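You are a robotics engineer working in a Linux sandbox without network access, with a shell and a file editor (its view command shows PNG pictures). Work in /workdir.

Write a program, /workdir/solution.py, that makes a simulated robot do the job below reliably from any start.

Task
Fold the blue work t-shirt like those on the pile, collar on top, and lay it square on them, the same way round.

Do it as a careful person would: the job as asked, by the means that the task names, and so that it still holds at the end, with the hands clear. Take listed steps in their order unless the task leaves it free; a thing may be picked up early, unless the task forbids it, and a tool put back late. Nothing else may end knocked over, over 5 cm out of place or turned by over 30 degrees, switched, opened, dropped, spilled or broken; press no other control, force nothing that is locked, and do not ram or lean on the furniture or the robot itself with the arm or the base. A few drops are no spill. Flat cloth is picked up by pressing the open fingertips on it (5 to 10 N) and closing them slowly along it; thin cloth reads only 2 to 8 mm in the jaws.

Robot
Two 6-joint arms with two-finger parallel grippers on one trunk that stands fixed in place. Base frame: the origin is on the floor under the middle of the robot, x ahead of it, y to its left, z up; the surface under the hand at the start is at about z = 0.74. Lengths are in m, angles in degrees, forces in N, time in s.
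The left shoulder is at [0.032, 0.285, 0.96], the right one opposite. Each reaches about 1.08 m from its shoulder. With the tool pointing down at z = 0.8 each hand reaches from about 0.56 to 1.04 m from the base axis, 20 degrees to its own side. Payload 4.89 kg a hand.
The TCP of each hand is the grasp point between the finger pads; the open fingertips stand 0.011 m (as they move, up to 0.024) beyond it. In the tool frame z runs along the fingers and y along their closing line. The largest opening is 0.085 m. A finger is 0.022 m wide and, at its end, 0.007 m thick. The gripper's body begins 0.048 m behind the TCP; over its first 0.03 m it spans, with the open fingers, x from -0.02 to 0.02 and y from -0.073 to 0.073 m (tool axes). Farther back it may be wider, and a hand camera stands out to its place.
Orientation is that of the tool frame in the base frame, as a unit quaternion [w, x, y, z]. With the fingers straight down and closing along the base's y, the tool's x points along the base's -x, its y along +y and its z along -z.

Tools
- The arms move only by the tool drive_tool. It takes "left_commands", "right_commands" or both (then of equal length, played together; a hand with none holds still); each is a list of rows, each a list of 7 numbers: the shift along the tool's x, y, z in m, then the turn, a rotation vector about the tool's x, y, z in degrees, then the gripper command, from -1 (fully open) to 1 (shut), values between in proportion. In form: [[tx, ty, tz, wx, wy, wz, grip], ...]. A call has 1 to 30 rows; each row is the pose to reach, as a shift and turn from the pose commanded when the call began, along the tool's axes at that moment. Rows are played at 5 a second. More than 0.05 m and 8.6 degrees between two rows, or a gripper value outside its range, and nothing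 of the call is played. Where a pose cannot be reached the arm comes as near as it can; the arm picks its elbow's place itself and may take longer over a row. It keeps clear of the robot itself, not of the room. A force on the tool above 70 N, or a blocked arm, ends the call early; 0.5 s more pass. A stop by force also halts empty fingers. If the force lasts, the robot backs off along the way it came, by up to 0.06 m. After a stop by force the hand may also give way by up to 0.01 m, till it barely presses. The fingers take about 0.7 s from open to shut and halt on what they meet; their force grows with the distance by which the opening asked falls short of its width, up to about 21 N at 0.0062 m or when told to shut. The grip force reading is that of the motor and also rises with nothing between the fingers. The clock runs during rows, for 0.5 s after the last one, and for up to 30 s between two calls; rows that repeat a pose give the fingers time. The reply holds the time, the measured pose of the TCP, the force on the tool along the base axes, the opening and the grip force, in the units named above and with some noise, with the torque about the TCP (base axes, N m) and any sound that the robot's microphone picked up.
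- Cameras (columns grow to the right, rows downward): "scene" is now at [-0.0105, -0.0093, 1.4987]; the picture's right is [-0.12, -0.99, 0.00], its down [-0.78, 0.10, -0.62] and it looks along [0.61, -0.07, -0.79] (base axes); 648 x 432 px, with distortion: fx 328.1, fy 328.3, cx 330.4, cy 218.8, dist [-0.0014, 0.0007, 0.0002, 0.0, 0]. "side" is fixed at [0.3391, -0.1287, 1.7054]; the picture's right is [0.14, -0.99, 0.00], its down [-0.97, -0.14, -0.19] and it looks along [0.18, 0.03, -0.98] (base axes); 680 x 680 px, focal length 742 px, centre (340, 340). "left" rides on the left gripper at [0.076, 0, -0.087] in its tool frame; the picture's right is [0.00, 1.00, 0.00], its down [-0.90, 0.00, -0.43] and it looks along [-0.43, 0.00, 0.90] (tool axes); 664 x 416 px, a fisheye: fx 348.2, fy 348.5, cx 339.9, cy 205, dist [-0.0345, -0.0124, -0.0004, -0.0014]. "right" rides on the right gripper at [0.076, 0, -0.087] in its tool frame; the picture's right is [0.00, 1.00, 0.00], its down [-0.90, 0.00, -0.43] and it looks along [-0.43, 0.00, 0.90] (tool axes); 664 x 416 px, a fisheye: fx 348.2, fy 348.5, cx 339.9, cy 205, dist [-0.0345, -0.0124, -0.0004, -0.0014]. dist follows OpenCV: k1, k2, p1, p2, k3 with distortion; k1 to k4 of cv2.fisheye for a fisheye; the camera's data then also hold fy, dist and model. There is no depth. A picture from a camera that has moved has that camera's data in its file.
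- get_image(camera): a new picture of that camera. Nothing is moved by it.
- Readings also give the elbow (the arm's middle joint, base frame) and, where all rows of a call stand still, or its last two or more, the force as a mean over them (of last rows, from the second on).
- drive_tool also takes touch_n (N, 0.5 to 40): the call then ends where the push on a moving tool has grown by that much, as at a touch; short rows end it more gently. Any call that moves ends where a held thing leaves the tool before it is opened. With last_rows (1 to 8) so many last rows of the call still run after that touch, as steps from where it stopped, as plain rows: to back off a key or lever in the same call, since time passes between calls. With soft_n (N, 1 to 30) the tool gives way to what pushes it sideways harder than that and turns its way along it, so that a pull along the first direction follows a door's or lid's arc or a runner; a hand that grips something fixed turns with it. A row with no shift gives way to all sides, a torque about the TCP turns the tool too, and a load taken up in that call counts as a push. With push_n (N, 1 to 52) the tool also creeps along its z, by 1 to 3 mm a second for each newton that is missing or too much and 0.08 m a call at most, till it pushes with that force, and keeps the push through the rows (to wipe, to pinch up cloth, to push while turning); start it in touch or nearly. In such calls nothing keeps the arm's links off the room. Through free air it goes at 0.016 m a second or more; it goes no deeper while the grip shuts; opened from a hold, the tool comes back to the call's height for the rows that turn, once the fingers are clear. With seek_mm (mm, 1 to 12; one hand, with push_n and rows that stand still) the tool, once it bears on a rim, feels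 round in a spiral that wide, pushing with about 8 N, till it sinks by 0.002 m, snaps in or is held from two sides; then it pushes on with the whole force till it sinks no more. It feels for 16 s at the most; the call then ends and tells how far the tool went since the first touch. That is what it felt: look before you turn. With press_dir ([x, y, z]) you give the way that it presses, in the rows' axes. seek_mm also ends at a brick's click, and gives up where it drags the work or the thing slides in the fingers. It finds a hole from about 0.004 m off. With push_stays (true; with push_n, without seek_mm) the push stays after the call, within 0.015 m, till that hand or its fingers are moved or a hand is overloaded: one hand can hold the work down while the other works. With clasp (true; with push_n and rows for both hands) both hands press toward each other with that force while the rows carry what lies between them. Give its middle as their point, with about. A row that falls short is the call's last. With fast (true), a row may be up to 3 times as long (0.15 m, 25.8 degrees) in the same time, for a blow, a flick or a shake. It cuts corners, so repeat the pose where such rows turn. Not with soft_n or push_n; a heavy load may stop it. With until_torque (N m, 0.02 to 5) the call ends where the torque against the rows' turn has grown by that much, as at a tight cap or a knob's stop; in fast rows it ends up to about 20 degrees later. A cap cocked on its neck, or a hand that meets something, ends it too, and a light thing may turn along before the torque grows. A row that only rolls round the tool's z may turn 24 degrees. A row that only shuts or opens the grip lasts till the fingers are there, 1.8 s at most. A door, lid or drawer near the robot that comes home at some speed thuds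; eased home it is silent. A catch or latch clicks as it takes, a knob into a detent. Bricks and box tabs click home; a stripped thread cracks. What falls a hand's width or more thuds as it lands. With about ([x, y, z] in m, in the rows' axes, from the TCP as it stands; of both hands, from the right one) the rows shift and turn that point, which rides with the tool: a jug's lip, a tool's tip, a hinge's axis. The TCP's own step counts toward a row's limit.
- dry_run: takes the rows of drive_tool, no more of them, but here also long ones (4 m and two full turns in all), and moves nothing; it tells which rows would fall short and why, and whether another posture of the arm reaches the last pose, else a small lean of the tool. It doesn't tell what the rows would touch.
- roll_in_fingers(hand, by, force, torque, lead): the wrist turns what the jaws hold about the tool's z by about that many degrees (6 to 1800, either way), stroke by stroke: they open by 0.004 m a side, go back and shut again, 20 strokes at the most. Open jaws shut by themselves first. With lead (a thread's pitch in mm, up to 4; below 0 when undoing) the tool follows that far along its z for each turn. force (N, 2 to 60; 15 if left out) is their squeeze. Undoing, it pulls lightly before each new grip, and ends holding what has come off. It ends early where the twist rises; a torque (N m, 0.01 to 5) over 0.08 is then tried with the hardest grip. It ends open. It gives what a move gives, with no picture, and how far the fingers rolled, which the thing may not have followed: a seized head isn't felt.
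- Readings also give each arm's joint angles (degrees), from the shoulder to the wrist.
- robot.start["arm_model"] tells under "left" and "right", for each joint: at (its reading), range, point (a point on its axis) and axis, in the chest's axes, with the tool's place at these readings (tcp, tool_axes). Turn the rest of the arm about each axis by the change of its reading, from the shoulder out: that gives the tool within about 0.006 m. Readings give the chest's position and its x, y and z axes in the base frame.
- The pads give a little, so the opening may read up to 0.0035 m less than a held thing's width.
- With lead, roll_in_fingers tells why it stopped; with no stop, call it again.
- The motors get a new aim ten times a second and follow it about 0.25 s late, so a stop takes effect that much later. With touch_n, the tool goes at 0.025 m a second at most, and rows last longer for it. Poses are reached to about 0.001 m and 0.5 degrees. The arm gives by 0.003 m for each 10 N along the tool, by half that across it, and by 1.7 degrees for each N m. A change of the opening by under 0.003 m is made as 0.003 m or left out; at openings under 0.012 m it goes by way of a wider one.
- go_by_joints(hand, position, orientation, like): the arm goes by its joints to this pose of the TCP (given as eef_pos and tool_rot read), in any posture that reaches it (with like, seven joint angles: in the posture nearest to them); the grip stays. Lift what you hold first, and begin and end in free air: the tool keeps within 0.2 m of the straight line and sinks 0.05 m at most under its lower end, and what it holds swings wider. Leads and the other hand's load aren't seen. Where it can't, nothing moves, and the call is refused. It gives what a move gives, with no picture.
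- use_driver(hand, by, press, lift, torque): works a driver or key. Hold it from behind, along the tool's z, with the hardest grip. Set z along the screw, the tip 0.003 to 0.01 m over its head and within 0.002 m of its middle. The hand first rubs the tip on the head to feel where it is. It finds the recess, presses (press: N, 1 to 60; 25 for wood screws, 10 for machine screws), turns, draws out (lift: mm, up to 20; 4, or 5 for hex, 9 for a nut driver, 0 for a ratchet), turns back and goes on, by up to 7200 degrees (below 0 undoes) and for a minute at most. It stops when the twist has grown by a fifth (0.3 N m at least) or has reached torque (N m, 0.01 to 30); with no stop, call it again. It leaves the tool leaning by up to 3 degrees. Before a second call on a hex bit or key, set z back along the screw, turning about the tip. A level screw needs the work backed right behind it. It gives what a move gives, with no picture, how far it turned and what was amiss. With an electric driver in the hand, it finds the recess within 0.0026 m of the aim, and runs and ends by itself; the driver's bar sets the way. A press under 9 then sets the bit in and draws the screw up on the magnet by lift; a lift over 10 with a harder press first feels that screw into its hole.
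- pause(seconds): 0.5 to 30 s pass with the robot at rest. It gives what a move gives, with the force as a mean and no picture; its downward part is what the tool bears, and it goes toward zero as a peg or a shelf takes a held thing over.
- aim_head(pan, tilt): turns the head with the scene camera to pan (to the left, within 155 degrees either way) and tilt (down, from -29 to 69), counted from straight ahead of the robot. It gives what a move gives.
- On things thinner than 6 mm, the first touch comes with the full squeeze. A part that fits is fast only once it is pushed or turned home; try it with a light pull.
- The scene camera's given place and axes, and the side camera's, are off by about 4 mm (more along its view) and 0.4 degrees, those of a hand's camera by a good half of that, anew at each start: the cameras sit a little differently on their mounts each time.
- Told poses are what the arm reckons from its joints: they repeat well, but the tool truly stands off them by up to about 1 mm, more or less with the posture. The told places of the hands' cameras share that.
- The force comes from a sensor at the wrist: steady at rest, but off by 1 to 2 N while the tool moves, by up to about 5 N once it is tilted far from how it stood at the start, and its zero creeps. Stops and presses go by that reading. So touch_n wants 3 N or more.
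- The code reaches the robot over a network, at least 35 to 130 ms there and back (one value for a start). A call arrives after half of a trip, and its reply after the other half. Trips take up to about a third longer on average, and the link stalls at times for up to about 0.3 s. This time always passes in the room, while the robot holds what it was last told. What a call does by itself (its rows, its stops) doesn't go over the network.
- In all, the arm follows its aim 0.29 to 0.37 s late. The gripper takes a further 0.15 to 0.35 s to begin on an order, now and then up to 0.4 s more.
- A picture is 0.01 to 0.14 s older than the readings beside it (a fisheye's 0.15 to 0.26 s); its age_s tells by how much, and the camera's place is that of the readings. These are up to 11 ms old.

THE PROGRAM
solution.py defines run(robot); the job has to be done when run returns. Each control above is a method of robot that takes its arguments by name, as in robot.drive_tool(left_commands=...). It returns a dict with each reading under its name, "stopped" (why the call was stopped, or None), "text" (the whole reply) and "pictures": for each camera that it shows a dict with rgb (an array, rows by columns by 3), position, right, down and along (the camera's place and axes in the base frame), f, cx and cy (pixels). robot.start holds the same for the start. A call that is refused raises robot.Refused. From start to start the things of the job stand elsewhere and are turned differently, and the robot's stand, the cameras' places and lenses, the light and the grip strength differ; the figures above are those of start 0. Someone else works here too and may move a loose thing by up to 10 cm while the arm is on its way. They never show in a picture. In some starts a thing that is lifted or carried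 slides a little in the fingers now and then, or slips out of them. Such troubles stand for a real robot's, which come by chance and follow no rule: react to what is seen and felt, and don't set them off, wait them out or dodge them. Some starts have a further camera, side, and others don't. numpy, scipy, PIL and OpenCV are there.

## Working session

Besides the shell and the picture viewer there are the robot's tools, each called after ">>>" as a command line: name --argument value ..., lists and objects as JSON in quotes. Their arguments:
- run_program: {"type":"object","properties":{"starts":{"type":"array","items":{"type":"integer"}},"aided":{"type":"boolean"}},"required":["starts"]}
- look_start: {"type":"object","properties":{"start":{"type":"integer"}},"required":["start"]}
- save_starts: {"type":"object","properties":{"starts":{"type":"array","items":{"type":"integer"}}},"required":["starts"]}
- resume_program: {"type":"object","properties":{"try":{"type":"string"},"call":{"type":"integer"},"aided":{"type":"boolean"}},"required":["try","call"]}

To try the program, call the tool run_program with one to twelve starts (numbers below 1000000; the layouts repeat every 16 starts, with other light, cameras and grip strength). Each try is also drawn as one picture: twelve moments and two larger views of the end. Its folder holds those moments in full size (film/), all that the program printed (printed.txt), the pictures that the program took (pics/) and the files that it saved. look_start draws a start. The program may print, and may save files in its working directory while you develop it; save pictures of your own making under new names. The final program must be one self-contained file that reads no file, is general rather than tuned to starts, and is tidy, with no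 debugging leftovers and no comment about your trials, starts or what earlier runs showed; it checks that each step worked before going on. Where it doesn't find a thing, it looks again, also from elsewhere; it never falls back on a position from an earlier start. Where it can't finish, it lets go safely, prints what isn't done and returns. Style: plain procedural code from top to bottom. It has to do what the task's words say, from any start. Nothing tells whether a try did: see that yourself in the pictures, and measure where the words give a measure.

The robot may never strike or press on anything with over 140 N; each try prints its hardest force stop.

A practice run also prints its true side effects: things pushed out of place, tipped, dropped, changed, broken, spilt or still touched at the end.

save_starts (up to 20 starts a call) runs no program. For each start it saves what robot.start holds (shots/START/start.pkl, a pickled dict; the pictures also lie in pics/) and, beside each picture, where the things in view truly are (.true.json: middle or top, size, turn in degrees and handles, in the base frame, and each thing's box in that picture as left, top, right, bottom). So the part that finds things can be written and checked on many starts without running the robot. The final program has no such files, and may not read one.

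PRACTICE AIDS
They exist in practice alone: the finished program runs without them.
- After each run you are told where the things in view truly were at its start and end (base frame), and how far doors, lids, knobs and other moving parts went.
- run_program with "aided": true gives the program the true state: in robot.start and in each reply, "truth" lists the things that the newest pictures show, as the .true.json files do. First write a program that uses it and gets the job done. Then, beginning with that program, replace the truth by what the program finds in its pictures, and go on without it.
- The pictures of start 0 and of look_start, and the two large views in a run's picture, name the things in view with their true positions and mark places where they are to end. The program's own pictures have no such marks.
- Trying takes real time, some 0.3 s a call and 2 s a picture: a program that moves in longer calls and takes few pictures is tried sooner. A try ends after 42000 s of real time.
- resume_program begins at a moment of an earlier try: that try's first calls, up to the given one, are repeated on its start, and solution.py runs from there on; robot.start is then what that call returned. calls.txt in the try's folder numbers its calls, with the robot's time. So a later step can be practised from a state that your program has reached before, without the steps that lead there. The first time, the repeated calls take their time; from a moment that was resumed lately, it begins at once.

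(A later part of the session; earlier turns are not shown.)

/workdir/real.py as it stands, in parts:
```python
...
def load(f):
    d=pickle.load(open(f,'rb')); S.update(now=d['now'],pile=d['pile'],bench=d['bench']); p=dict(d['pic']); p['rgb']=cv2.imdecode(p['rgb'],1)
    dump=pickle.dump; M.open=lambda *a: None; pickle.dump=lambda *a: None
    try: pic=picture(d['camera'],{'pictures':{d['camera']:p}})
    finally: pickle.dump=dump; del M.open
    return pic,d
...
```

```bash
cd /workdir && cut -c1-230 runs/025_start5/log.txt | grep -v '   pic' | tail -60
```

```text
   truth right [[0.671, -0.214, 0.747], [0.567, -0.229, 0.763], [0.696, 0.298, 0.767], [0.576, 0.323, 0.745]] [0.619, 0.44, 0.742] 0.53 0.771
strip side 1 [(0.07, 0.125), (0.12, 0.132), (0.16, 0.133), (0.21, 0.131), (0.25, 0.132), (0.5, 0.135), (0.54, 0.136), (0.58, 0.135), (0.62, 0.136)]
strip side -1 [(0.07, -0.15), (0.12, -0.149), (0.16, -0.15), (0.21, -0.149), (0.25, -0.147), (0.3, -0.147), (0.54, -0.148), (0.58, -0.146), (0.62, -0.143)]
strip [0.632, 0.454, -90.305] length 0.679 width 0.281
halves [0.135, 0.139, 0.14, 0.142, 0.144]
t=163.7 n=10 real=1 | l [0.64  0.304 1.009] F[-0.1, 0.0, 0.5] w=0.0851 | r [ 0.369 -0.465  1.137] F[0.5, 0.4, 0.7] w=0.0851
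   truth right [[0.671, -0.214, 0.747], [0.567, -0.229, 0.763], [0.696, 0.298, 0.767], [0.576, 0.323, 0.745]] [0.619, 0.44, 0.742] 0.53 0.771
pile seen [0.541, -0.482, -5.339] 0.269 [([0.538, -0.479, 0.769], -5.0), ([0.554, -0.482, 0.749], -8.0)]
pile goal [0.541, -0.482, -5.339]
t=165.5 n=3 real=1 | l [0.64  0.304 1.009] F[0.0, -0.1, 0.3] w=0.0851 | r [ 0.372 -0.466  1.14 ] F[0.2, -0.1, 0.4] w=0.0851
   truth right [[0.671, -0.214, 0.747], [0.567, -0.229, 0.763], [0.696, 0.298, 0.767], [0.576, 0.323, 0.745]] [0.619, 0.44, 0.742] 0.53 0.771
t=168.2 n=9 real=1 | l [ 0.736 -0.226  0.883] F[0.5, 0.4, 0.1] w=0.0453 | r [ 0.509 -0.224  0.884] F[1.2, -1.0, 0.9] w=0.0453
   truth left [[0.671, -0.214, 0.747], [0.567, -0.229, 0.763], [0.696, 0.298, 0.767], [0.576, 0.323, 0.745]] [0.619, 0.44, 0.742] 0.53 0.771
   truth right [[0.671, -0.214, 0.747], [0.567, -0.229, 0.763], [0.696, 0.298, 0.767], [0.576, 0.323, 0.745]] [0.619, 0.44, 0.742] 0.53 0.771
target left [0.741, -0.225] [0.005, 1.0] 0 -> [0.741, -0.222] [0.005, 1.0]
target right [0.517, -0.224] [0.005, 1.0] 0 -> [0.517, -0.23] [0.005, 1.0]
t=170.0 n=5 real=8 | l [ 0.738 -0.201  0.767] F[-1.0, 0.3, 6.6] w=0.0423 | r [ 0.51  -0.208  0.767] F[1.6, -0.5, 9.1] w=0.0428
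t=173.1 n=5 real=40 | l [ 0.736 -0.182  0.769] F[-0.7, -1.0, 12.1] w=0.0069 | r [ 0.509 -0.188  0.769] F[1.8, -2.5, 11.9] w=0.006
hem pull 0.004 left [ 0.18 -0.   -0.98] -1 right [ 0.35 -0.01 -0.94] -0
t=178.3 n=21 real=63 | l [0.744 0.291 0.842] F[-0.6, -0.3, 0.6] w=0.0064 | r [0.512 0.282 0.842] F[1.0, 0.0, 0.7] w=0.006
   truth left [[0.69, 0.269, 0.837], [0.575, 0.273, 0.825], [0.697, 0.298, 0.767], [0.576, 0.323, 0.745]] [0.619, 0.44, 0.742] 0.3 0.844
   truth right [[0.69, 0.269, 0.837], [0.575, 0.273, 0.825], [0.697, 0.298, 0.767], [0.576, 0.323, 0.745]] [0.619, 0.44, 0.742] 0.3 0.844
shoulders [0.748, 0.438] [0.519, 0.434] guess [0.632, 0.431]
t=180.3 n=5 real=23 | l [0.749 0.349 0.785] F[-0.8, -0.5, 0.7] w=0.0064 | r [0.518 0.343 0.787] F[0.5, -0.5, 1.5] w=0.006
sweep 0.057 left [-0.   -0.34 -0.94] [-0.   -0.34 -0.94] right [-0. -0. -1.] [ 0.17  0.17 -0.97]
t=183.4 n=12 real=32 | l [0.749 0.422 0.839] F[-0.2, 0.6, -0.2] w=0.0304 | r [0.514 0.411 0.839] F[1.2, -0.4, 0.1] w=0.0299
   truth left [[0.685, 0.4, 0.763], [0.584, 0.397, 0.753], [0.701, 0.317, 0.754], [0.577, 0.335, 0.745]] [0.619, 0.451, 0.742] 0.29 0.782
   truth right [[0.685, 0.4, 0.763], [0.584, 0.397, 0.753], [0.701, 0.317, 0.754], [0.577, 0.335, 0.745]] [0.619, 0.451, 0.742] 0.29 0.782
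t=185.8 n=7 real=1 | l [0.748 0.081 0.883] F[-1.4, 0.8, -0.2] w=0.0504 | r [0.521 0.083 0.882] F[0.5, -0.3, -0.1] w=0.0499
   truth left [[0.685, 0.4, 0.763], [0.584, 0.397, 0.753], [0.701, 0.317, 0.754], [0.577, 0.335, 0.745]] [0.619, 0.451, 0.742] 0.29 0.782
   truth right [[0.685, 0.4, 0.763], [0.584, 0.397, 0.753], [0.701, 0.317, 0.754], [0.577, 0.335, 0.745]] [0.619, 0.451, 0.742] 0.29 0.782
target left [0.741, 0.082] [0.005, 1.0] 0 -> [0.741, 0.107] [0.005, 1.0]
target right [0.521, 0.083] [0.005, 1.0] 0 -> [0.521, 0.105] [0.005, 1.0]
t=187.7 n=5 real=14 | l [0.749 0.119 0.769] F[-2.7, 0.6, 8.6] w=0.0508 | r [0.522 0.119 0.767] F[-1.1, 1.9, 11.5] w=0.0515
t=190.0 n=5 real=41 | l [0.75  0.141 0.772] F[-1.9, -4.2, 14.7] w=0.0071 | r [0.524 0.14  0.771] F[2.4, -5.9, 23.0] w=0.008
   truth left [[0.687, 0.396, 0.762], [0.583, 0.393, 0.752], [0.702, 0.314, 0.754], [0.577, 0.332, 0.745]] [0.619, 0.449, 0.742] 0.27 0.778
   truth right [[0.687, 0.396, 0.762], [0.583, 0.393, 0.752], [0.702, 0.314, 0.754], [0.577, 0.332, 0.745]] [0.619, 0.449, 0.742] 0.27 0.778
last grip [0.633, 0.14] 0.218 0.34
t=194.3 n=16 real=57 | l [0.748 0.308 1.196] F[-0.8, 0.0, -0.6] w=0.0069 | r [0.52  0.305 1.19 ] F[2.3, -0.2, -0.1] w=0.0071
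   truth scene [[0.766, 0.339, 0.901], [0.572, 0.325, 0.889], [0.691, 0.316, 0.944], [0.611, 0.296, 0.915]] [0.621, 0.294, 0.819] 0.07 1.194
t=202.8 n=30 real=88 | l [ 0.734 -0.371  1.187] F[1.0, 1.1, -2.9] w=0.0064 | r [ 0.728 -0.613  1.205] F[0.2, 1.5, -1.0] w=0.0069
t=203.9 n=2 real=15 | l [ 0.736 -0.371  1.189] F[1.0, 0.5, -2.9] w=0.0064 | r [ 0.729 -0.613  1.205] F[0.3, 1.5, -0.1] w=0.0069
   truth scene [[0.744, -0.39, 0.898], [0.723, -0.587, 0.895], [0.749, -0.513, 0.925], [0.753, -0.478, 0.912]] [0.756, -0.518, 0.832] 0.07 1.204
t=209.8 n=15 real=60 | l [ 0.548 -0.365  0.963] F[0.9, -0.5, -0.2] w=0.006 | r [ 0.534 -0.596  0.965] F[0.4, 1.2, 0.1] w=0.0069
   truth scene [[0.698, -0.391, 0.781], [0.67, -0.591, 0.784], [0.689, -0.519, 0.783], [0.707, -0.474, 0.781]] [0.745, -0.53, 0.743] 0.21 0.964
t=213.7 n=9 real=46 | l [ 0.406 -0.356  0.827] F[0.5, -1.3, 1.4] w=0.006 | r [ 0.385 -0.581  0.826] F[1.5, 1.5, 0.8] w=0.0071
   truth left [[0.658, -0.369, 0.781], [0.626, -0.587, 0.788], [0.633, -0.516, 0.801], [0.653, -0.473, 0.79]] [0.725, -0.525, 0.777] 0.31 0.825
   truth right [[0.658, -0.369, 0.781], [0.626, -0.587, 0.788], [0.633, -0.516, 0.801], [0.653, -0.473, 0.79]] [0.725, -0.525, 0.777] 0.31 0.825
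sweep 0.045 left [-0.17  0.02 -0.98] [-0.17  0.02 -0.98] right [-0.17  0.02 -0.98] [-0.17  0.02 -0.98]
t=216.6 n=10 real=32 | l [ 0.344 -0.35   0.878] F[-0.5, 0.9, 0.0] w=0.0352 | r [ 0.323 -0.574  0.878] F[-0.4, 0.3, 0.6] w=0.0352
t=221.0 n=14 real=2 | l [0.418 0.62  1.051] F[0.1, 0.1, 0.2] w=0.0453 | r [ 0.323 -0.574  0.877] F[0.1, -0.5, 0.3] w=0.0352
t=223.7 n=10 real=1 | l [0.418 0.62  1.051] F[-0.4, -0.1, 0.7] w=0.0453 | r [ 0.641 -0.491  0.94 ] F[0.2, -0.7, -0.3] w=0.0851
   truth right [[0.657, -0.369, 0.781], [0.627, -0.587, 0.787], [0.633, -0.515, 0.799], [0.653, -0.472, 0.788]] [0.725, -0.523, 0.778] 0.33 0.823
collar [-0.016, 0.206] 0.5491369
t=225.9 n=7 real=1 | l [0.419 0.62  1.051] F[0.0, 0.3, 0.7] w=0.0453 | r [ 0.371 -0.465  1.139] F[0.4, -0.6, -0.5] w=0.0851
   truth right [[0.657, -0.369, 0.781], [0.627, -0.587, 0.787], [0.633, -0.515, 0.799], [0.653, -0.472, 0.788]] [0.725, -0.523, 0.778] 0.33 0.823
stack [-0.154, -0.194] [0.164, 0.174] print 997 1054 [-0.006, -0.044] [-0.002, -0.078]
TROUBLE the shirt does not lie square on the pile
t=227.3 n=3 real=1 | l [0.42 0.62 1.05] F[0.0, 0.1, 0.3] w=0.0453 | r [ 0.42  -0.4    1.051] F[0.6, -0.2, 0.0] w=0.0453
   truth scene [[0.657, -0.369, 0.781], [0.627, -0.587, 0.787], [0.633, -0.515, 0.799], [0.653, -0.472, 0.788]] [0.725, -0.523, 0.778] 0.33 0.823
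```

```bash
cd /workdir && for r in 022_start5 023_start5 024_start29 024_start23; do echo "== $r"; grep -A3 'def settings' runs/$r/solution.py | cut -c1-260; cut -c1-200 runs/$r/log.txt | grep -v '   pic' | awk '/^strip \[/{f=1} f' | awk '!(/truth/ && $0==p) {print} {p=$0}' | grep -v 'truth left' | head -52; done 2>&1 | head -150
```

```text
== 022_start5
def settings():  #dbg
    S.update(lays=0, until=330, first="right", taut=4.0, drag=0.14, drop=0.1, width=0.276, length=0.37, pull=0.008, lean=45, deep=0.056, over=0.006, jaws=0.078, press=4.0, neck=0.03)  #dbg
    S.update({"near width": 0.03, "near inset": 0.02, "near arc": 0.6, "near tip": 30, "near sweep": 0.04,  #dbg
              "hem side": 0.028, "hem width": 0.03, "hem inset": 0.018, "hem tip": 20, "hem sweep": 0.04,  #dbg
strip [0.632, 0.454, -90.3] length 0.679 width 0.281
halves [0.135, 0.139, 0.14, 0.142, 0.144]
t=163.7 n=10 real=1 | l [0.64  0.304 1.01 ] F[0.1, -0.1, 0.3] w=0.0851 | r [ 0.37  -0.465  1.137] F[0.5, 0.4, 0.9] w=0.0851
   truth right [[0.671, -0.214, 0.747], [0.567, -0.229, 0.763], [0.696, 0.298, 0.767], [0.576, 0.323, 0.745]] [0.619, 0.44, 0.742] 0.53 0.771
pile seen [0.54, -0.48, -4.913] 0.266 [([0.538, -0.479, 0.769], -5.0), ([0.554, -0.482, 0.749], -8.0)]
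pile goal [0.54, -0.48, -4.913]
t=165.4 n=3 real=1 | l [0.64  0.304 1.01 ] F[0.3, 0.1, 0.5] w=0.0851 | r [ 0.37  -0.466  1.14 ] F[0.3, -0.2, 0.1] w=0.0851
   truth right [[0.671, -0.214, 0.747], [0.567, -0.229, 0.763], [0.696, 0.298, 0.767], [0.576, 0.323, 0.745]] [0.619, 0.44, 0.742] 0.53 0.771
t=168.1 n=9 real=1 | l [ 0.737 -0.225  0.883] F[0.5, 0.2, 0.0] w=0.0453 | r [ 0.508 -0.224  0.884] F[1.4, -0.6, 0.8] w=0.0453
   truth right [[0.671, -0.214, 0.747], [0.567, -0.229, 0.763], [0.696, 0.298, 0.767], [0.576, 0.323, 0.745]] [0.619, 0.44, 0.742] 0.53 0.771
target left [0.74, -0.225] [0.005, 1.0] 0 -> [0.74, -0.222] [0.005, 1.0]
target right [0.516, -0.224] [0.005, 1.0] 0 -> [0.516, -0.231] [0.005, 1.0]
t=170.0 n=5 real=9 | l [ 0.737 -0.204  0.768] F[0.3, 0.8, 6.2] w=0.0304 | r [ 0.509 -0.212  0.769] F[0.5, -0.8, 11.3] w=0.0308
t=172.4 n=5 real=36 | l [ 0.736 -0.191  0.769] F[0.1, -0.7, 12.0] w=0.0044 | r [ 0.509 -0.198  0.769] F[1.4, -1.9, 13.9] w=0.0039
hem pull 0.124
t=178.0 n=23 real=86 | l [0.745 0.166 0.844] F[-0.4, 0.2, 0.0] w=0.0039 | r [0.514 0.153 0.842] F[0.0, 0.3, 0.8] w=0.0039
   truth right [[0.685, 0.143, 0.827], [0.569, 0.153, 0.823], [0.697, 0.194, 0.767], [0.578, 0.222, 0.745]] [0.622, 0.339, 0.742] 0.32 0.832
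shoulders [0.749, 0.337] [0.523, 0.334] guess [0.631, 0.312]
t=181.1 n=11 real=44 | l [0.754 0.31  0.773] F[-0.8, 0.0, 0.8] w=0.0623 | r [0.524 0.31  0.77 ] F[1.0, -1.4, 2.0] w=0.0621
   truth right [[0.683, 0.284, 0.779], [0.568, 0.293, 0.774], [0.698, 0.225, 0.755], [0.575, 0.252, 0.745]] [0.626, 0.364, 0.742] 0.28 0.781
t=182.3 n=2 real=16 | l [0.754 0.309 0.768] F[-2.4, -1.2, 9.9] w=0.0633 | r [0.524 0.311 0.766] F[-0.3, -2.7, 9.3] w=0.0628
t=185.3 n=5 real=54 | l [0.757 0.278 0.774] F[0.3, -1.6, 17.9] w=0.008 | r [0.525 0.282 0.771] F[0.0, 0.9, 18.4] w=0.0189
t=187.1 n=2 real=28 | l [0.757 0.278 0.774] F[-0.2, -1.3, 10.3] w=0.0076 | r [0.525 0.282 0.773] F[1.4, 0.7, 12.1] w=0.0085
   truth right [[0.687, 0.266, 0.784], [0.568, 0.281, 0.775], [0.698, 0.223, 0.755], [0.576, 0.248, 0.745]] [0.63, 0.326, 0.748] 0.25 0.786
last grip [0.637, 0.281] 0.223 0.276
t=194.5 n=30 real=94 | l [ 0.404 -0.262  1.102] F[-1.2, -1.4, -0.9] w=0.0069 | r [ 0.343 -0.491  1.108] F[0.1, 1.2, 0.2] w=0.0071
t=196.4 n=6 real=23 | l [ 0.338 -0.339  1.108] F[-0.9, -0.4, -1.0] w=0.0069 | r [ 0.318 -0.577  1.11 ] F[0.6, 2.1, -0.7] w=0.0069
   truth right [[0.361, -0.4, 1.097], [0.338, -0.529, 1.097], [0.328, -0.409, 1.004], [0.322, -0.52, 1.022]] [0.285, -0.464, 1.095] 0.07 1.114
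t=201.5 n=20 real=64 | l [ 0.633 -0.361  0.819] F[-3.4, -0.3, 2.0] w=0.0069 | r [ 0.612 -0.602  0.82 ] F[-2.0, 2.5, 2.1] w=0.0071
   truth right [[0.656, -0.421, 0.811], [0.632, -0.554, 0.802], [0.549, -0.429, 0.79], [0.555, -0.54, 0.799]] [0.603, -0.494, 0.832] 0.25 0.849
sweep 0.065 left [-0.2  -0.49 -0.85] [ 0.24 -0.53 -0.81] right [-0.19  0.02 -0.98] [-0.19  0.02 -0.98]
t=205.0 n=13 real=35 | l [ 0.705 -0.368  0.872] F[-0.1, 1.0, -0.8] w=0.0347 | r [ 0.694 -0.61   0.872] F[-0.1, 0.2, 0.1] w=0.0352
   truth right [[0.669, -0.441, 0.781], [0.64, -0.549, 0.79], [0.551, -0.429, 0.79], [0.556, -0.538, 0.801]] [0.661, -0.494, 0.785] 0.26 0.829
t=208.7 n=14 real=2 | l [0.42  0.62  1.049] F[0.1, 0.4, -0.2] w=0.0449 | r [ 0.694 -0.61   0.872] F[-0.3, 0.2, 0.0] w=0.0352
t=211.3 n=9 real=1 | l [0.421 0.62  1.049] F[0.4, 0.1, 0.0] w=0.0449 | r [ 0.369 -0.467  1.14 ] F[-0.2, 0.1, 0.5] w=0.0851
   truth right [[0.669, -0.441, 0.781], [0.64, -0.549, 0.79], [0.551, -0.429, 0.79], [0.556, -0.538, 0.801]] [0.661, -0.494, 0.785] 0.26 0.829
draw [-0.003, -0.017]
t=213.6 n=7 real=1 | l [0.421 0.62  1.049] F[-0.1, 0.3, 0.5] w=0.0449 | r [ 0.678 -0.496  0.872] F[0.2, -0.4, -0.7] w=0.0805
t=214.7 n=2 real=2 | l [0.421 0.62  1.049] F[0.0, 0.5, 0.4] w=0.0449 | r [ 0.678 -0.496  0.807] F[0.5, 0.8, 0.3] w=0.0805
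   >> stopped in row 10 (right hand): the force on the tool changed by as much as was asked; the commanded pose now lies on the row's line, as far along as the tool got
t=217.4 n=10 real=22 | l [0.421 0.62  1.049] F[-0.1, 0.1, 0.5] w=0.0449 | r [ 0.678 -0.496  0.792] F[0.6, -0.2, 0.1] w=0.0805
   truth right [[0.669, -0.441, 0.781], [0.64, -0.549, 0.79], [0.551, -0.429, 0.79], [0.556, -0.538, 0.801]] [0.661, -0.494, 0.785] 0.26 0.829
t=218.8 n=3 real=15 | l [0.421 0.62  1.049] F[-0.1, 0.0, 0.6] w=0.0449 | r [ 0.695 -0.494  0.789] F[-1.1, -1.8, 2.4] w=0.0805
   truth right [[0.671, -0.441, 0.78], [0.641, -0.549, 0.789], [0.553, -0.429, 0.789], [0.558, -0.538, 0.8]] [0.663, -0.495, 0.784] 0.26 0.828
t=220.1 n=2 real=7 | l [0.421 0.62  1.049] F[0.3, 0.0, 0.3] w=0.0449 | r [ 0.694 -0.494  0.873] F[0.6, -0.6, -0.6] w=0.0805
t=222.2 n=7 real=3 | l [0.421 0.62  1.049] F[0.4, 0.3, 0.2] w=0.0449 | r [ 0.37  -0.465  1.138] F[0.3, 0.7, 0.2] w=0.0851
   truth right [[0.671, -0.441, 0.781], [0.641, -0.549, 0.79], [0.553, -0.429, 0.79], [0.558, -0.538, 0.801]] [0.663, -0.495, 0.785] 0.26 0.829
stack [-0.152, -0.196] [0.138, 0.142] print 847 1049 [-0.004, -0.084] [-0.002, -0.076]
t=224.2 n=3 real=1 | l [0.42 0.62 1.05] F[0.0, 0.6, 0.3] w=0.0449 | r [ 0.42 -0.4   1.05] F[0.0, -0.9, 0.5] w=0.0453
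   truth scene [[0.671, -0.441, 0.781], [0.641, -0.549, 0.79], [0.553, -0.429, 0.79], [0.558, -0.538, 0.801]] [0.663, -0.495, 0.785] 0.26 0.829
== 023_start5
def settings():  #dbg
    S.update(lays=0, until=330, first="right", taut=4.0, drag=0.14, drop=0.1, width=0.276, length=0.37, pull=0.008, lean=45, deep=0.056, over=0.006, jaws=0.078, press=3.0, neck=0.025)  #dbg
    S.update({"near width": 0.03, "near inset": 0.02, "near arc": 0.6, "near tip": 30, "near sweep": 0.04,  #dbg
              "hem side": 0.028, "hem width": 0.03, "hem inset": 0.018, "hem tip": 20, "hem sweep": 0.04,  #dbg
strip [0.632, 0.454, -90.305] length 0.679 width 0.281
halves [0.135, 0.139, 0.14, 0.142, 0.144]
t=163.7 n=10 real=1 | l [0.64  0.304 1.009] F[0.3, 0.0, 0.2] w=0.0851 | r [ 0.37  -0.465  1.137] F[0.7, 0.4, 0.7] w=0.0851
   truth right [[0.671, -0.214, 0.747], [0.567, -0.229, 0.763], [0.696, 0.298, 0.767], [0.576, 0.323, 0.745]] [0.619, 0.44, 0.742] 0.53 0.771
pile seen [0.54, -0.481, -5.053] 0.267 [([0.538, -0.479, 0.769], -5.0), ([0.554, -0.482, 0.749], -8.0)]
pile goal [0.54, -0.481, -5.053]
t=165.4 n=3 real=1 | l [0.64  0.304 1.009] F[0.5, 0.0, 0.2] w=0.0851 | r [ 0.37  -0.467  1.14 ] F[0.4, -0.2, 0.3] w=0.0851
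   truth right [[0.671, -0.214, 0.747], [0.567, -0.229, 0.763], [0.696, 0.298, 0.767], [0.576, 0.323, 0.745]] [0.619, 0.44, 0.742] 0.53 0.771
t=168.1 n=9 real=1 | l [ 0.736 -0.226  0.882] F[0.5, 0.3, 0.5] w=0.0453 | r [ 0.509 -0.224  0.884] F[1.4, -0.5, 0.6] w=0.0453
   truth right [[0.671, -0.214, 0.747], [0.567, -0.229, 0.763], [0.696, 0.298, 0.767], [0.576, 0.323, 0.745]] [0.619, 0.44, 0.742] 0.53 0.771
target left [0.741, -0.225] [0.005, 1.0] 0 -> [0.741, -0.222] [0.005, 1.0]
target right [0.517, -0.224] [0.005, 1.0] 0 -> [0.517, -0.23] [0.005, 1.0]
t=170.0 n=5 real=7 | l [ 0.737 -0.203  0.768] F[-0.3, -0.1, 6.2] w=0.0304 | r [ 0.509 -0.212  0.769] F[0.4, -0.4, 11.8] w=0.0308
t=171.8 n=5 real=17 | l [ 0.736 -0.19   0.769] F[0.4, -2.2, 9.5] w=0.0032 | r [ 0.51  -0.198  0.769] F[0.8, -3.7, 18.2] w=0.0039
hem pull 0.124
t=177.5 n=23 real=52 | l [0.751 0.162 0.844] F[-0.6, 0.0, 0.5] w=0.0028 | r [0.516 0.154 0.841] F[0.6, 0.0, -0.1] w=0.0039
   truth right [[0.695, 0.14, 0.831], [0.572, 0.15, 0.825], [0.696, 0.198, 0.767], [0.576, 0.226, 0.745]] [0.622, 0.343, 0.742] 0.31 0.841
shoulders [0.746, 0.34] [0.522, 0.339] guess [0.631, 0.312]
t=181.3 n=15 real=37 | l [0.752 0.314 0.771] F[-1.4, 0.0, 2.1] w=0.0623 | r [0.523 0.315 0.767] F[0.4, 0.8, 3.4] w=0.0628
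   truth right [[0.687, 0.281, 0.777], [0.572, 0.275, 0.774], [0.7, 0.222, 0.754], [0.577, 0.243, 0.745]] [0.621, 0.358, 0.742] 0.28 0.783
t=183.8 n=2 real=28 | l [0.751 0.313 0.767] F[-0.1, -0.9, 11.0] w=0.0633 | r [0.523 0.314 0.764] F[0.6, -2.5, 10.5] w=0.0633
t=185.9 n=5 real=28 | l [0.754 0.284 0.772] F[-1.7, 3.7, 17.5] w=0.0087 | r [0.523 0.286 0.771] F[2.2, 1.2, 16.4] w=0.0097
t=187.0 n=2 real=17 | l [0.754 0.284 0.773] F[0.0, 3.2, 11.2] w=0.0071 | r [0.524 0.285 0.772] F[2.5, 1.2, 10.1] w=0.0092
   truth right [[0.69, 0.273, 0.778], [0.569, 0.268, 0.773], [0.699, 0.22, 0.756], [0.578, 0.242, 0.745]] [0.62, 0.317, 0.749] 0.25 0.784
last grip [0.635, 0.285] 0.222 0.276
t=194.3 n=30 real=110 | l [ 0.406 -0.262  1.107] F[-1.5, -1.3, -1.2] w=0.0053 | r [ 0.34  -0.491  1.104] F[0.1, 1.3, 0.2] w=0.0085
t=196.2 n=6 real=30 | l [ 0.339 -0.34   1.109] F[-1.1, -0.4, -0.4] w=0.0053 | r [ 0.317 -0.577  1.11 ] F[0.8, 1.8, -0.7] w=0.0085
   truth right [[0.358, -0.4, 1.1], [0.35, -0.533, 1.088], [0.329, -0.404, 0.987], [0.316, -0.515, 1.008]] [0.296, -0.474, 1.092] 0.06 1.111
t=201.4 n=20 real=78 | l [ 0.624 -0.364  0.823] F[-3.9, -0.1, 6.5] w=0.0053 | r [ 0.612 -0.602  0.821] F[-2.4, 2.4, 3.1] w=0.0087
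   truth right [[0.654, -0.428, 0.8], [0.637, -0.551, 0.791], [0.539, -0.421, 0.797], [0.544, -0.532, 0.794]] [0.588, -0.501, 0.811] 0.25 0.827
sweep 0.065 left [ 0.11 -0.36 -0.93] [ 0.42 -0.38 -0.82] right [-0.19  0.02 -0.98] [-0.19  0.02 -0.98]
t=204.9 n=13 real=38 | l [ 0.7   -0.371  0.874] F[0.6, 0.8, -0.7] w=0.0352 | r [ 0.694 -0.609  0.872] F[0.1, 0.3, -0.3] w=0.0347
   truth right [[0.662, -0.44, 0.781], [0.646, -0.543, 0.79], [0.543, -0.42, 0.796], [0.549, -0.532, 0.796]] [0.674, -0.5, 0.781] 0.28 0.819
t=208.8 n=14 real=2 | l [0.416 0.62  1.045] F[0.3, 0.2, -0.3] w=0.0453 | r [ 0.694 -0.609  0.872] F[-0.6, 0.5, 0.3] w=0.0347
t=211.3 n=9 real=1 | l [0.416 0.62  1.045] F[0.0, 0.5, 0.3] w=0.0453 | r [ 0.369 -0.468  1.139] F[0.0, 0.3, 0.4] w=0.0849
   truth right [[0.662, -0.44, 0.781], [0.646, -0.543, 0.79], [0.543, -0.42, 0.796], [0.549, -0.532, 0.796]] [0.674, -0.5, 0.781] 0.28 0.819
draw [0.007, -0.016]
t=213.3 n=6 real=1 | l [0.416 0.62  1.045] F[-0.2, 0.1, 0.5] w=0.0453 | r [ 0.642 -0.491  0.873] F[0.1, -0.4, 1.2] w=0.08
t=214.4 n=2 real=4 | l [0.416 0.62  1.045] F[0.0, 0.1, 0.4] w=0.0453 | r [ 0.643 -0.49   0.806] F[-0.5, -0.4, 0.2] w=0.08
   >> stopped in row 7 (right hand): the force on the tool changed by as much as was asked; the commanded pose now lies on the row's line, as far along as the tool got
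t=216.3 n=9 real=17 | l [0.416 0.62  1.045] F[-0.3, 0.5, 0.6] w=0.0453 | r [ 0.644 -0.491  0.798] F[0.4, -0.1, 2.2] w=0.0805
   truth right [[0.661, -0.439, 0.781], [0.647, -0.544, 0.783], [0.543, -0.42, 0.796], [0.549, -0.532, 0.796]] [0.676, -0.498, 0.781] 0.28 0.819
t=217.8 n=3 real=11 | l [0.416 0.62  1.045] F[0.1, 0.4, 0.5] w=0.0453 | r [ 0.662 -0.493  0.797] F[-0.8, 0.5, 0.1] w=0.08
   truth right [[0.662, -0.439, 0.781], [0.647, -0.544, 0.783], [0.543, -0.42, 0.796], [0.549, -0.532, 0.794]] [0.68, -0.498, 0.781] 0.28 0.819
t=219.2 n=2 real=7 | l [0.416 0.62  1.045] F[0.0, 0.7, 0.4] w=0.0453 | r [ 0.662 -0.492  0.872] F[0.3, 0.5, -0.4] w=0.08
t=221.3 n=7 real=1 | l [0.416 0.62  1.045] F[0.5, 0.6, 0.3] w=0.0453 | r [ 0.371 -0.466  1.14 ] F[0.0, -0.6, 0.6] w=0.0849
   truth right [[0.662, -0.439, 0.781], [0.647, -0.543, 0.785], [0.543, -0.42, 0.796], [0.549, -0.532, 0.794]] [0.679, -0.498, 0.781] 0.28 0.819
draw [0.006, -0.015]
t=223.5 n=6 real=1 | l [0.416 0.62  1.046] F[-0.3, 0.2, 0.5] w=0.0453 | r [ 0.662 -0.494  0.872] F[0.3, -0.3, 0.1] w=0.08
t=224.6 n=2 real=0 | l [0.416 0.62  1.045] F[-0.4, 0.2, 0.0] w=0.0453 | r [ 0.663 -0.492  0.807] F[0.0, -0.4, 0.5] w=0.08
   >> stopped in row 10 (right hand): the force on the tool changed by as much as was asked; the commanded pose now lies on the row's line, as far along as the tool got
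t=227.1 n=10 real=15 | l [0.416 0.62  1.045] F[-0.4, 0.2, 0.1] w=0.0453 | r [ 0.663 -0.492  0.794] F[0.3, -0.6, 1.8] w=0.08
== 024_start29
def settings():  #dbg
    S.update(lays=0, until=330, first="right", taut=4.0, drag=0.14, drop=0.1, width=0.276, length=0.37, pull=0.008, lean=45, deep=0.066, over=0.008, jaws=0.095, press=3.0, neck=0.025)  #dbg
    S.update({"near width": 0.03, "near inset": 0.02, "near arc": 0.6, "near tip": 30, "near sweep": 0.04,  #dbg
              "hem side": 0.028, "hem width": 0.03, "hem inset": 0.018, "hem tip": 20, "hem sweep": 0.04,  #dbg
strip [0.624, 0.518, -90.552] length 0.688 width 0.28
halves [0.129, 0.134, 0.139, 0.143, 0.144]
t=167.9 n=8 real=1 | l [0.646 0.366 1.01 ] F[0.0, -0.1, 0.4] w=0.0847 | r [ 0.426 -0.47   1.141] F[0.0, -0.4, 0.1] w=0.0851
   truth right [[0.657, -0.161, 0.748], [0.576, -0.164, 0.772], [0.672, 0.344, 0.758], [0.564, 0.376, 0.746]] [0.625, 0.499, 0.742] 0.52 0.786
pile seen [0.593, -0.433, 13.171] 0.265 [([0.592, -0.432, 0.769], 13.0), ([0.604, -0.42, 0.749], 11.0)]
pile goal [0.593, -0.433, 13.171]
t=169.9 n=3 real=1 | l [0.646 0.366 1.01 ] F[0.1, 0.0, 0.7] w=0.0847 | r [ 0.428 -0.472  1.14 ] F[-0.2, -0.5, 0.3] w=0.0851
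   truth right [[0.657, -0.161, 0.748], [0.576, -0.164, 0.772], [0.672, 0.344, 0.758], [0.564, 0.376, 0.746]] [0.625, 0.499, 0.742] 0.52 0.786
t=172.6 n=9 real=1 | l [ 0.724 -0.172  0.881] F[-0.3, 0.1, -0.2] w=0.0449 | r [ 0.506 -0.169  0.884] F[-0.5, -0.3, 0.7] w=0.0451
   truth right [[0.657, -0.161, 0.748], [0.576, -0.164, 0.772], [0.672, 0.344, 0.758], [0.564, 0.376, 0.746]] [0.625, 0.499, 0.742] 0.52 0.786
target left [0.724, -0.171] [0.01, 1.0] 0 -> [0.725, -0.165] [0.01, 1.0]
target right [0.513, -0.169] [0.01, 1.0] 0 -> [0.513, -0.175] [0.01, 1.0]
t=174.5 n=5 real=10 | l [ 0.725 -0.147  0.767] F[-1.4, 0.5, 7.5] w=0.0299 | r [ 0.506 -0.157  0.767] F[-0.2, -0.5, 4.3] w=0.0304
t=176.2 n=5 real=22 | l [ 0.725 -0.134  0.768] F[-0.1, -3.3, 12.3] w=0.0044 | r [ 0.505 -0.142  0.767] F[-0.9, -1.6, 5.6] w=0.0024
hem pull 0.188 left [ 0.   -0.01 -1.  ] -1 right [ 0.34 -0.   -0.94] -1
t=182.2 n=24 real=122 | l [0.734 0.163 0.844] F[-0.2, -0.7, -0.5] w=0.0035 | r [0.512 0.153 0.847] F[0.1, -0.5, -0.2] w=0.0024
   truth right [[0.672, 0.117, 0.82], [0.568, 0.158, 0.818], [0.681, 0.177, 0.757], [0.572, 0.209, 0.746]] [0.634, 0.334, 0.742] 0.32 0.837
shoulders [0.746, 0.333] [0.525, 0.329] guess [0.622, 0.314]
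t=184.6 n=7 real=39 | l [0.749 0.245 0.81 ] F[1.0, -3.4, -1.1] w=0.0035 | r [0.529 0.246 0.808] F[-0.2, -0.5, 0.3] w=0.0024
   truth right [[0.69, 0.202, 0.785], [0.578, 0.266, 0.78], [0.682, 0.179, 0.75], [0.572, 0.209, 0.745]] [0.635, 0.334, 0.742] 0.29 0.808
shoulders [0.741, 0.335] [0.525, 0.328] guess [0.635, 0.331]
t=187.5 n=10 real=34 | l [0.743 0.301 0.767] F[0.4, -0.8, 2.5] w=0.0739 | r [0.528 0.303 0.764] F[0.9, -0.4, 2.4] w=0.0748
   truth right [[0.682, 0.248, 0.789], [0.581, 0.281, 0.753], [0.682, 0.18, 0.751], [0.573, 0.212, 0.745]] [0.637, 0.335, 0.742] 0.28 0.791
t=188.8 n=2 real=14 | l [0.743 0.3   0.763] F[0.5, -3.0, 10.4] w=0.0752 | r [0.527 0.303 0.761] F[2.0, -1.4, 9.2] w=0.0757
t=192.6 n=5 real=58 | l [0.748 0.265 0.771] F[2.7, -1.3, 14.6] w=0.004 | r [0.527 0.267 0.77 ] F[-0.2, -1.2, 15.1] w=0.0068
last grip [0.633, 0.266] 0.213 0.277
t=200.0 n=30 real=98 | l [ 0.439 -0.281  1.101] F[-0.3, 1.9, -0.9] w=0.0033 | r [ 0.432 -0.508  1.102] F[0.1, -0.3, -1.0] w=0.0059
t=201.9 n=6 real=42 | l [ 0.374 -0.362  1.11 ] F[-0.8, 0.9, -0.8] w=0.0033 | r [ 0.427 -0.585  1.111] F[0.1, -0.3, -0.8] w=0.0059
t=206.9 n=20 real=128 | l [ 0.662 -0.296  0.819] F[-3.0, 1.5, 3.4] w=0.0035 | r [ 0.717 -0.518  0.822] F[-1.0, -0.6, 0.9] w=0.0064
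   truth right [[0.698, -0.358, 0.784], [0.717, -0.457, 0.808], [0.568, -0.409, 0.791], [0.601, -0.484, 0.802]] [0.662, -0.434, 0.803] 0.25 0.826
sweep 0.065 left [-0.1  -0.38 -0.92] [ 0.06 -0.34 -0.94] right [-0.17 -0.03 -0.98] [-0.17 -0.03 -0.98]
t=210.4 n=13 real=49 | l [ 0.738 -0.279  0.868] F[-0.7, 2.0, 0.4] w=0.0348 | r [ 0.796 -0.5    0.873] F[-0.3, -0.4, -0.2] w=0.0352
t=213.9 n=13 real=2 | l [0.419 0.62  1.046] F[0.7, 0.4, -0.1] w=0.0449 | r [ 0.797 -0.5    0.874] F[0.0, -0.5, -0.3] w=0.0352
```

```bash
cd /workdir && python3 - <<'E'
import json,glob
for f in sorted(glob.glob('shots/*/pics/*scene.true.json'))[:5]:
    d=json.load(open(f))
    for t in (d if isinstance(d,list) else d.get('things',d)):
        if isinstance(t,dict) and ('fold' in t['name'] or 'blue' in t['name']): print(f.split('/')[1],t)
E
```

```text
0 {'name': 'blue work t-shirt', 'centre': [0.54, -0.075, 0.781], 'corners': [[0.396, -0.055, 0.752], [0.544, -0.189, 0.769], [0.68, -0.055, 0.742], [0.54, 0.045, 0.751]], 'top_z': 0.881, 'own_corners': [[0.399, -0.052, 0.742], [0.538, -0.056, 0.741], [0.467, -0.164, 0.743], [0.46, -0.007, 0.741]], 'lies_open': 0.13, 'neck': [0.68, -0.062, 0.749], 'box': [287, 182, 371, 270]}
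0 {'name': 'folded blue work t-shirt', 'centre': [0.542, -0.512, 0.769], 'size': [0.286, 0.372, 0.02], 'yaw': -89.0, 'tilt': 0, 'foot_top_z': [0.76, 0.779], 'box': [419, 164, 554, 263]}
0 {'name': 'folded blue work t-shirt', 'centre': [0.559, -0.508, 0.749], 'size': [0.286, 0.372, 0.02], 'yaw': -92.0, 'tilt': 0, 'foot_top_z': [0.736, 0.762], 'box': [416, 176, 546, 264]}
1 {'name': 'blue work t-shirt', 'centre': [0.53, 0.131, 0.781], 'corners': [[0.384, 0.137, 0.752], [0.544, 0.018, 0.769], [0.666, 0.165, 0.742], [0.517, 0.251, 0.751]], 'top_z': 0.881, 'own_corners': [[0.387, 0.139, 0.742], [0.525, 0.149, 0.741], [0.466, 0.035, 0.743], [0.443, 0.19, 0.741]], 'lies_open': 0.13, 'neck': [0.667, 0.158, 0.749], 'box': [273, 179, 354, 266]}
1 {'name': 'folded blue work t-shirt', 'centre': [0.465, -0.241, 0.769], 'size': [0.286, 0.372, 0.02], 'yaw': -71.0, 'tilt': 0, 'foot_top_z': [0.76, 0.779], 'box': [384, 198, 533, 325]}
1 {'name': 'folded blue work t-shirt', 'centre': [0.476, -0.235, 0.749], 'size': [0.286, 0.372, 0.02], 'yaw': -74.0, 'tilt': 0, 'foot_top_z': [0.736, 0.762], 'box': [382, 208, 523, 324]}
10 {'name': 'blue work t-shirt', 'centre': [0.629, 0.141, 0.781], 'corners': [[0.485, 0.119, 0.752], [0.666, 0.033, 0.769], [0.757, 0.201, 0.742], [0.594, 0.256, 0.751]], 'top_z': 0.881, 'own_corners': [[0.488, 0.122, 0.742], [0.622, 0.158, 0.741], [0.585, 0.035, 0.743], [0.533, 0.182, 0.741]], 'lies_open': 0.13, 'neck': [0.759, 0.194, 0.749], 'box': [277, 187, 348, 261]}
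10 {'name': 'folded blue work t-shirt', 'centre': [0.64, -0.262, 0.769], 'size': [0.286, 0.372, 0.02], 'yaw': -100.0, 'tilt': 0, 'foot_top_z': [0.76, 0.779], 'box': [389, 190, 488, 288]}
10 {'name': 'folded blue work t-shirt', 'centre': [0.655, -0.261, 0.749], 'size': [0.286, 0.372, 0.02], 'yaw': -103.0, 'tilt': 0, 'foot_top_z': [0.736, 0.762], 'box': [384, 194, 480, 290]}
11 {'name': 'blue work t-shirt', 'centre': [0.591, 0.018, 0.781], 'corners': [[0.448, -0.009, 0.752], [0.632, -0.088, 0.769], [0.717, 0.082, 0.742], [0.54, 0.127, 0.747]], 'top_z': 0.881, 'own_corners': [[0.451, -0.006, 0.742], [0.583, 0.035, 0.741], [0.551, -0.09, 0.743], [0.493, 0.056, 0.741]], 'lies_open': 0.13, 'neck': [0.72, 0.076, 0.749], 'box': [295, 184, 378, 271]}
11 {'name': 'folded blue work t-shirt', 'centre': [0.626, -0.464, 0.769], 'size': [0.286, 0.372, 0.02], 'yaw': -73.0, 'tilt': 0, 'foot_top_z': [0.76, 0.779], 'box': [440, 174, 592, 280]}
11 {'name': 'folded blue work t-shirt', 'centre': [0.638, -0.456, 0.749], 'size': [0.286, 0.372, 0.02], 'yaw': -75.0, 'tilt': 0, 'foot_top_z': [0.736, 0.762], 'box': [437, 185, 584, 281]}
12 {'name': 'blue work t-shirt', 'centre': [0.705, 0.064, 0.781], 'corners': [[0.564, 0.026, 0.752], [0.752, -0.04, 0.769], [0.826, 0.136, 0.742], [0.646, 0.168, 0.747]], 'top_z': 0.881, 'own_corners': [[0.566, 0.029, 0.742], [0.695, 0.079, 0.741], [0.672, -0.047, 0.743], [0.604, 0.094, 0.741]], 'lies_open': 0.13, 'neck': [0.829, 0.13, 0.749], 'box': [297, 197, 353, 254]}
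```

```bash
cd /workdir && sed -n '/^def fold_hem/,/^def watch_hands/p' runs/021_start0/solution.py | cut -c1-220; for r in 021_start0 021_start13 021_start2 021_start5; do echo "== $r";  cut -c1-170 runs/$r/log.txt | grep -v '   pic' | awk '/^hem pull/{f=1} /TROUBLE|^stack/{print; f=0} f' | awk '!(/truth/ && $0==p) {print} {p=$0}' | grep -v 'truth left' | sed 's/ real=[0-9]*//; s/F\[[^]]*\]//g' | head -22; done
```

```text
def fold_hem(fit, length, sides):
    """Take the hem, draw the strip along by it and lay the lower part over the sleeves; returns the packet's fit."""
    way = -heading(fit[2])
    pull = max(fit[1] - max(left_end(pile_in_reach(S["pile"])) + 0.06 + S["length"], 0.1), 0.0)
    if not take_hold(hem_plan(fit, length, sides, pull), 15, S["hem width"], S["hem inset"], {h: way for h in HANDS}):
        raise Trouble("the hem could not be taken")
    note("hem pull", pull)  #dbg
    carry(hem_stations(fit, pull, *in_hand()), 0.04)
    watch_hands("hem")  #dbg
    set_free(way, 0.03, S["hem sweep"])
    return np.array([*(fit[:2] - way * pull), fit[2]])


def inspect_packet(guess):
    """The fit, the length and the width of the folded shirt that lies print down on the bench."""
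    withdraw(["right"])
    pic = look_along(guess, {"left": [0, 0.275]}, 0.085, 0.38)["left"]
    topview("packet", pic)  #dbg
    axis = heading(guess[2])
    sides = [edge_line(edge_scan(pic, placed(between([0.03 * s, 0.07], [0.03 * s, 0.32], 20), guess), s * leftward(axis), TABLE + 0.008), axis) for s in (1, -1)]
    middle, axis = (sides[0][0] + sides[1][0]) / 2, unit(sides[0][1] + sides[1][1])
    ends = [edge_scan(pic, placed(between([-0.11, 0.18 + 0.08 * s], [0.11, 0.18 + 0.08 * s], 40), guess), s * axis, TABLE + 0.006 + 0.003 * s) for s in (-1, 1)]
    if min(len(e) for e in ends) < 8:
        raise Trouble("the ends of the folded shirt are not in sight")
    collar, fold = np.percentile((ends[0] - middle) @ axis, 5), np.median((ends[1] - middle) @ axis)
    fit = np.array([*(middle + axis * collar), bearing(axis)])
    note("packet", fit, guess, "length", fold - collar, "width", (sides[0][0] - sides[1][0]) @ leftward(axis))  #dbg
    if abs(fold - collar - S["length"] - 0.005) > S["packet tol"] or abs((sides[0][0] - sides[1][0]) @ leftward(axis) - FOLDED_WIDTH) > S["packet tol"]:
        raise Trouble("the folded shirt is not of the pile's size")
    return fit, fold - collar


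def watch_hands(name):  #dbg
== 021_start0
hem pull 0.298
t=351.1 n=30 | l [ 0.514 -0.029  0.842]  w=0.0027 | r [ 0.756 -0.04   0.841]  w=0.0033
t=352.7 n=4 | l [0.516 0.006 0.787]  w=0.0027 | r [ 0.751 -0.001  0.787]  w=0.0033
   truth right [[0.686, 0.005, 0.766], [0.553, 0.008, 0.776], [0.645, -0.049, 0.759], [0.573, -0.026, 0.745]] [0.611, 0.097, 0.742] 0.31 0.78
sweep 0.04 left [-0.01 -0.35 -0.94] [-0.01 -0.35 -0.94] right [-0.17 -0.34 -0.92] [-0.17 -0.17 -0.97]
t=355.9 n=10 | l [0.516 0.061 0.841]  w=0.0297 | r [0.752 0.05  0.839]  w=0.03
t=358.6 n=9 | l [0.516 0.06  0.842]  w=0.0297 | r [ 0.42 -0.4   1.05]  w=0.0453
t=361.3 n=9 | l [ 0.625 -0.176  1.119]  w=0.0852 | r [ 0.421 -0.4    1.05 ]  w=0.0453
packet [0.631, 0.115, -90.993] [0.632, 0.1, -91.155] length 0.38 width 0.296
t=363.1 n=4 | l [ 0.625 -0.176  1.12 ]  w=0.0852 | r [ 0.376 -0.517  1.14 ]  w=0.0852
   truth right [[0.683, 0.012, 0.753], [0.556, 0.023, 0.757], [0.646, -0.048, 0.76], [0.573, -0.026, 0.746]] [0.611, 0.097, 0.742] 0.31 0.784
pile seen [0.544, -0.516, 0.651] 0.266 [([0.542, -0.512, 0.769], 1.0), ([0.559, -0.508, 0.749], -2.0)]
pile goal [0.544, -0.516, 0.651]
t=365.0 n=3 | l [ 0.625 -0.175  1.12 ]  w=0.0852 | r [ 0.374 -0.518  1.14 ]  w=0.0852
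   truth right [[0.683, 0.012, 0.753], [0.556, 0.023, 0.757], [0.646, -0.048, 0.76], [0.573, -0.026, 0.746]] [0.611, 0.097, 0.742] 0.31 0.784
t=368.4 n=11 | l [0.749 0.093 0.873]  w=0.0852 | r [0.511 0.096 0.87 ]  w=0.0852
   truth right [[0.683, 0.012, 0.753], [0.556, 0.023, 0.757], [0.646, -0.048, 0.76], [0.573, -0.026, 0.746]] [0.611, 0.097, 0.742] 0.31 0.784
target left [0.747, 0.093] [-0.017, -1.0] 0 -> [0.747, 0.088] [-0.017, -1.0]
target right [0.515, 0.097] [-0.017, -1.0] 0 -> [0.515, 0.101] [-0.017, -1.0]
t=372.7 n=6 | l [0.748 0.028 0.758]  w=0.0849 | r [0.515 0.043 0.756]  w=0.0852
t=375.1 n=5 | l [ 0.749 -0.012  0.772]  w=0.0159 | r [0.513 0.001 0.772]  w=0.0168
last grip [0.629, -0.005] 0.232 0.259 deep 0.099
== 021_start13
TROUBLE the shirt could not be opened up
== 021_start2
hem pull 0.346
t=334.7 n=30 | l [ 0.508 -0.054  0.887]  w=0.0027 | r [ 0.74  -0.058  0.888]  w=0.0032
t=336.6 n=6 | l [0.511 0.021 0.787]  w=0.0027 | r [0.738 0.023 0.787]  w=0.0036
   truth right [[0.682, 0.02, 0.785], [0.541, 0.0, 0.752], [0.688, -0.033, 0.757], [0.572, -0.006, 0.744]] [0.627, 0.114, 0.742] 0.29 0.787
sweep 0.04 left [-0.01 -0.34 -0.94] [-0.01 -0.34 -0.94] right [-0.18 -0.33 -0.93] [-0.17 -0.16 -0.97]
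t=339.5 n=10 | l [0.513 0.076 0.842]  w=0.0296 | r [0.74  0.074 0.84 ]  w=0.0304
t=342.2 n=9 | l [0.513 0.075 0.842]  w=0.0296 | r [ 0.42 -0.4   1.05]  w=0.0456
t=344.9 n=9 | l [ 0.615 -0.158  1.12 ]  w=0.0852 | r [ 0.42 -0.4   1.05]  w=0.0456
packet [0.637, 0.133, -92.629] [0.622, 0.117, -91.7] length 0.386 width 0.284
t=346.6 n=4 | l [ 0.615 -0.158  1.119]  w=0.0852 | r [ 0.36  -0.467  1.141]  w=0.0852
   truth right [[0.679, 0.047, 0.763], [0.542, -0.001, 0.754], [0.688, -0.033, 0.758], [0.572, -0.006, 0.745]] [0.627, 0.114, 0.742] 0.29 0.782
pile seen [0.535, -0.463, 2.413] 0.265 [([0.532, -0.461, 0.769], 3.0), ([0.548, -0.454, 0.749], 0.0)]
pile goal [0.535, -0.463, 2.413]
t=348.2 n=3 | l [ 0.615 -0.158  1.119]  w=0.0852 | r [ 0.365 -0.47   1.139]  w=0.0852
   truth right [[0.679, 0.047, 0.763], [0.542, -0.001, 0.754], [0.688, -0.033, 0.758], [0.572, -0.006, 0.745]] [0.627, 0.114, 0.742] 0.29 0.782
t=351.4 n=11 | l [0.753 0.108 0.872]  w=0.0852 | r [0.518 0.119 0.872]  w=0.0852
   truth right [[0.679, 0.047, 0.763], [0.542, -0.001, 0.754], [0.688, -0.033, 0.758], [0.572, -0.006, 0.745]] [0.627, 0.114, 0.742] 0.29 0.782
target left [0.752, 0.108] [-0.046, -0.999] 0 -> [0.752, 0.103] [-0.046, -0.999]
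target right [0.52, 0.118] [-0.046, -0.999] 0 -> [0.52, 0.117] [-0.046, -0.999]
t=354.1 n=6 | l [0.752 0.034 0.758]  w=0.084 | r [0.518 0.05  0.756]  w=0.084
t=356.5 n=5 | l [ 0.751 -0.006  0.77 ]  w=0.0381 | r [0.516 0.009 0.769]  w=0.0077
last grip [0.631, 0.002] 0.231 0.254 deep 0.109
== 021_start5
hem pull 0.345
t=174.4 n=30 | l [ 0.515 -0.085  0.906]  w=0.0021 | r [ 0.754 -0.087  0.908]  w=0.0037
t=176.3 n=6 | l [0.515 0.009 0.788]  w=0.0021 | r [0.752 0.012 0.787]  w=0.0037
   truth right [[0.713, 0.001, 0.784], [0.568, -0.012, 0.785], [0.706, -0.024, 0.752], [0.585, 0.0, 0.745]] [0.631, 0.115, 0.742] 0.29 0.788
sweep 0.04 left [ 0.   -0.34 -0.94] [ 0.   -0.34 -0.94] right [-0.18 -0.34 -0.92] [-0.18 -0.17 -0.97]
t=179.3 n=10 | l [0.515 0.064 0.842]  w=0.0299 | r [0.752 0.063 0.839]  w=0.0304
t=181.8 n=9 | l [0.515 0.064 0.842]  w=0.0299 | r [ 0.418 -0.399  1.047]  w=0.0455
t=184.5 n=9 | l [ 0.629 -0.166  1.119]  w=0.0849 | r [ 0.418 -0.4    1.048]  w=0.0455
packet [0.64, 0.131, -90.939] [0.63, 0.109, -90.286] length 0.38 width 0.287
t=186.7 n=4 | l [ 0.63  -0.166  1.119]  w=0.0849 | r [ 0.37  -0.465  1.14 ]  w=0.0851
   truth right [[0.706, 0.032, 0.774], [0.572, 0.014, 0.776], [0.706, -0.021, 0.753], [0.585, 0.003, 0.745]] [0.629, 0.117, 0.742] 0.29 0.781
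pile seen [0.54, -0.486, -7.333] 0.266 [([0.538, -0.483, 0.769], -8.0), ([0.554, -0.482, 0.749], -8.0)]
pile goal [0.54, -0.486, -7.333]
t=188.3 n=3 | l [ 0.63  -0.166  1.119]  w=0.0849 | r [ 0.372 -0.465  1.14 ]  w=0.0851
   truth right [[0.706, 0.032, 0.774], [0.572, 0.014, 0.776], [0.706, -0.021, 0.753], [0.585, 0.003, 0.745]] [0.629, 0.117, 0.742] 0.29 0.781
t=191.5 n=11 | l [0.758 0.108 0.871]  w=0.0849 | r [0.523 0.114 0.874]  w=0.0851
   truth right [[0.706, 0.032, 0.774], [0.572, 0.014, 0.776], [0.706, -0.021, 0.753], [0.585, 0.003, 0.745]] [0.629, 0.117, 0.742] 0.29 0.781
target left [0.756, 0.109] [-0.016, -1.0] 0 -> [0.756, 0.108] [-0.016, -1.0]
target right [0.524, 0.112] [-0.016, -1.0] 0 -> [0.524, 0.109] [-0.016, -1.0]
t=194.7 n=6 | l [0.758 0.047 0.759]  w=0.0844 | r [0.524 0.05  0.756]  w=0.0849
t=197.2 n=5 | l [0.758 0.008 0.772]  w=0.0076 | r [0.523 0.009 0.77 ]  w=0.008
last grip [0.639, 0.009] 0.232 0.258 deep 0.101
```

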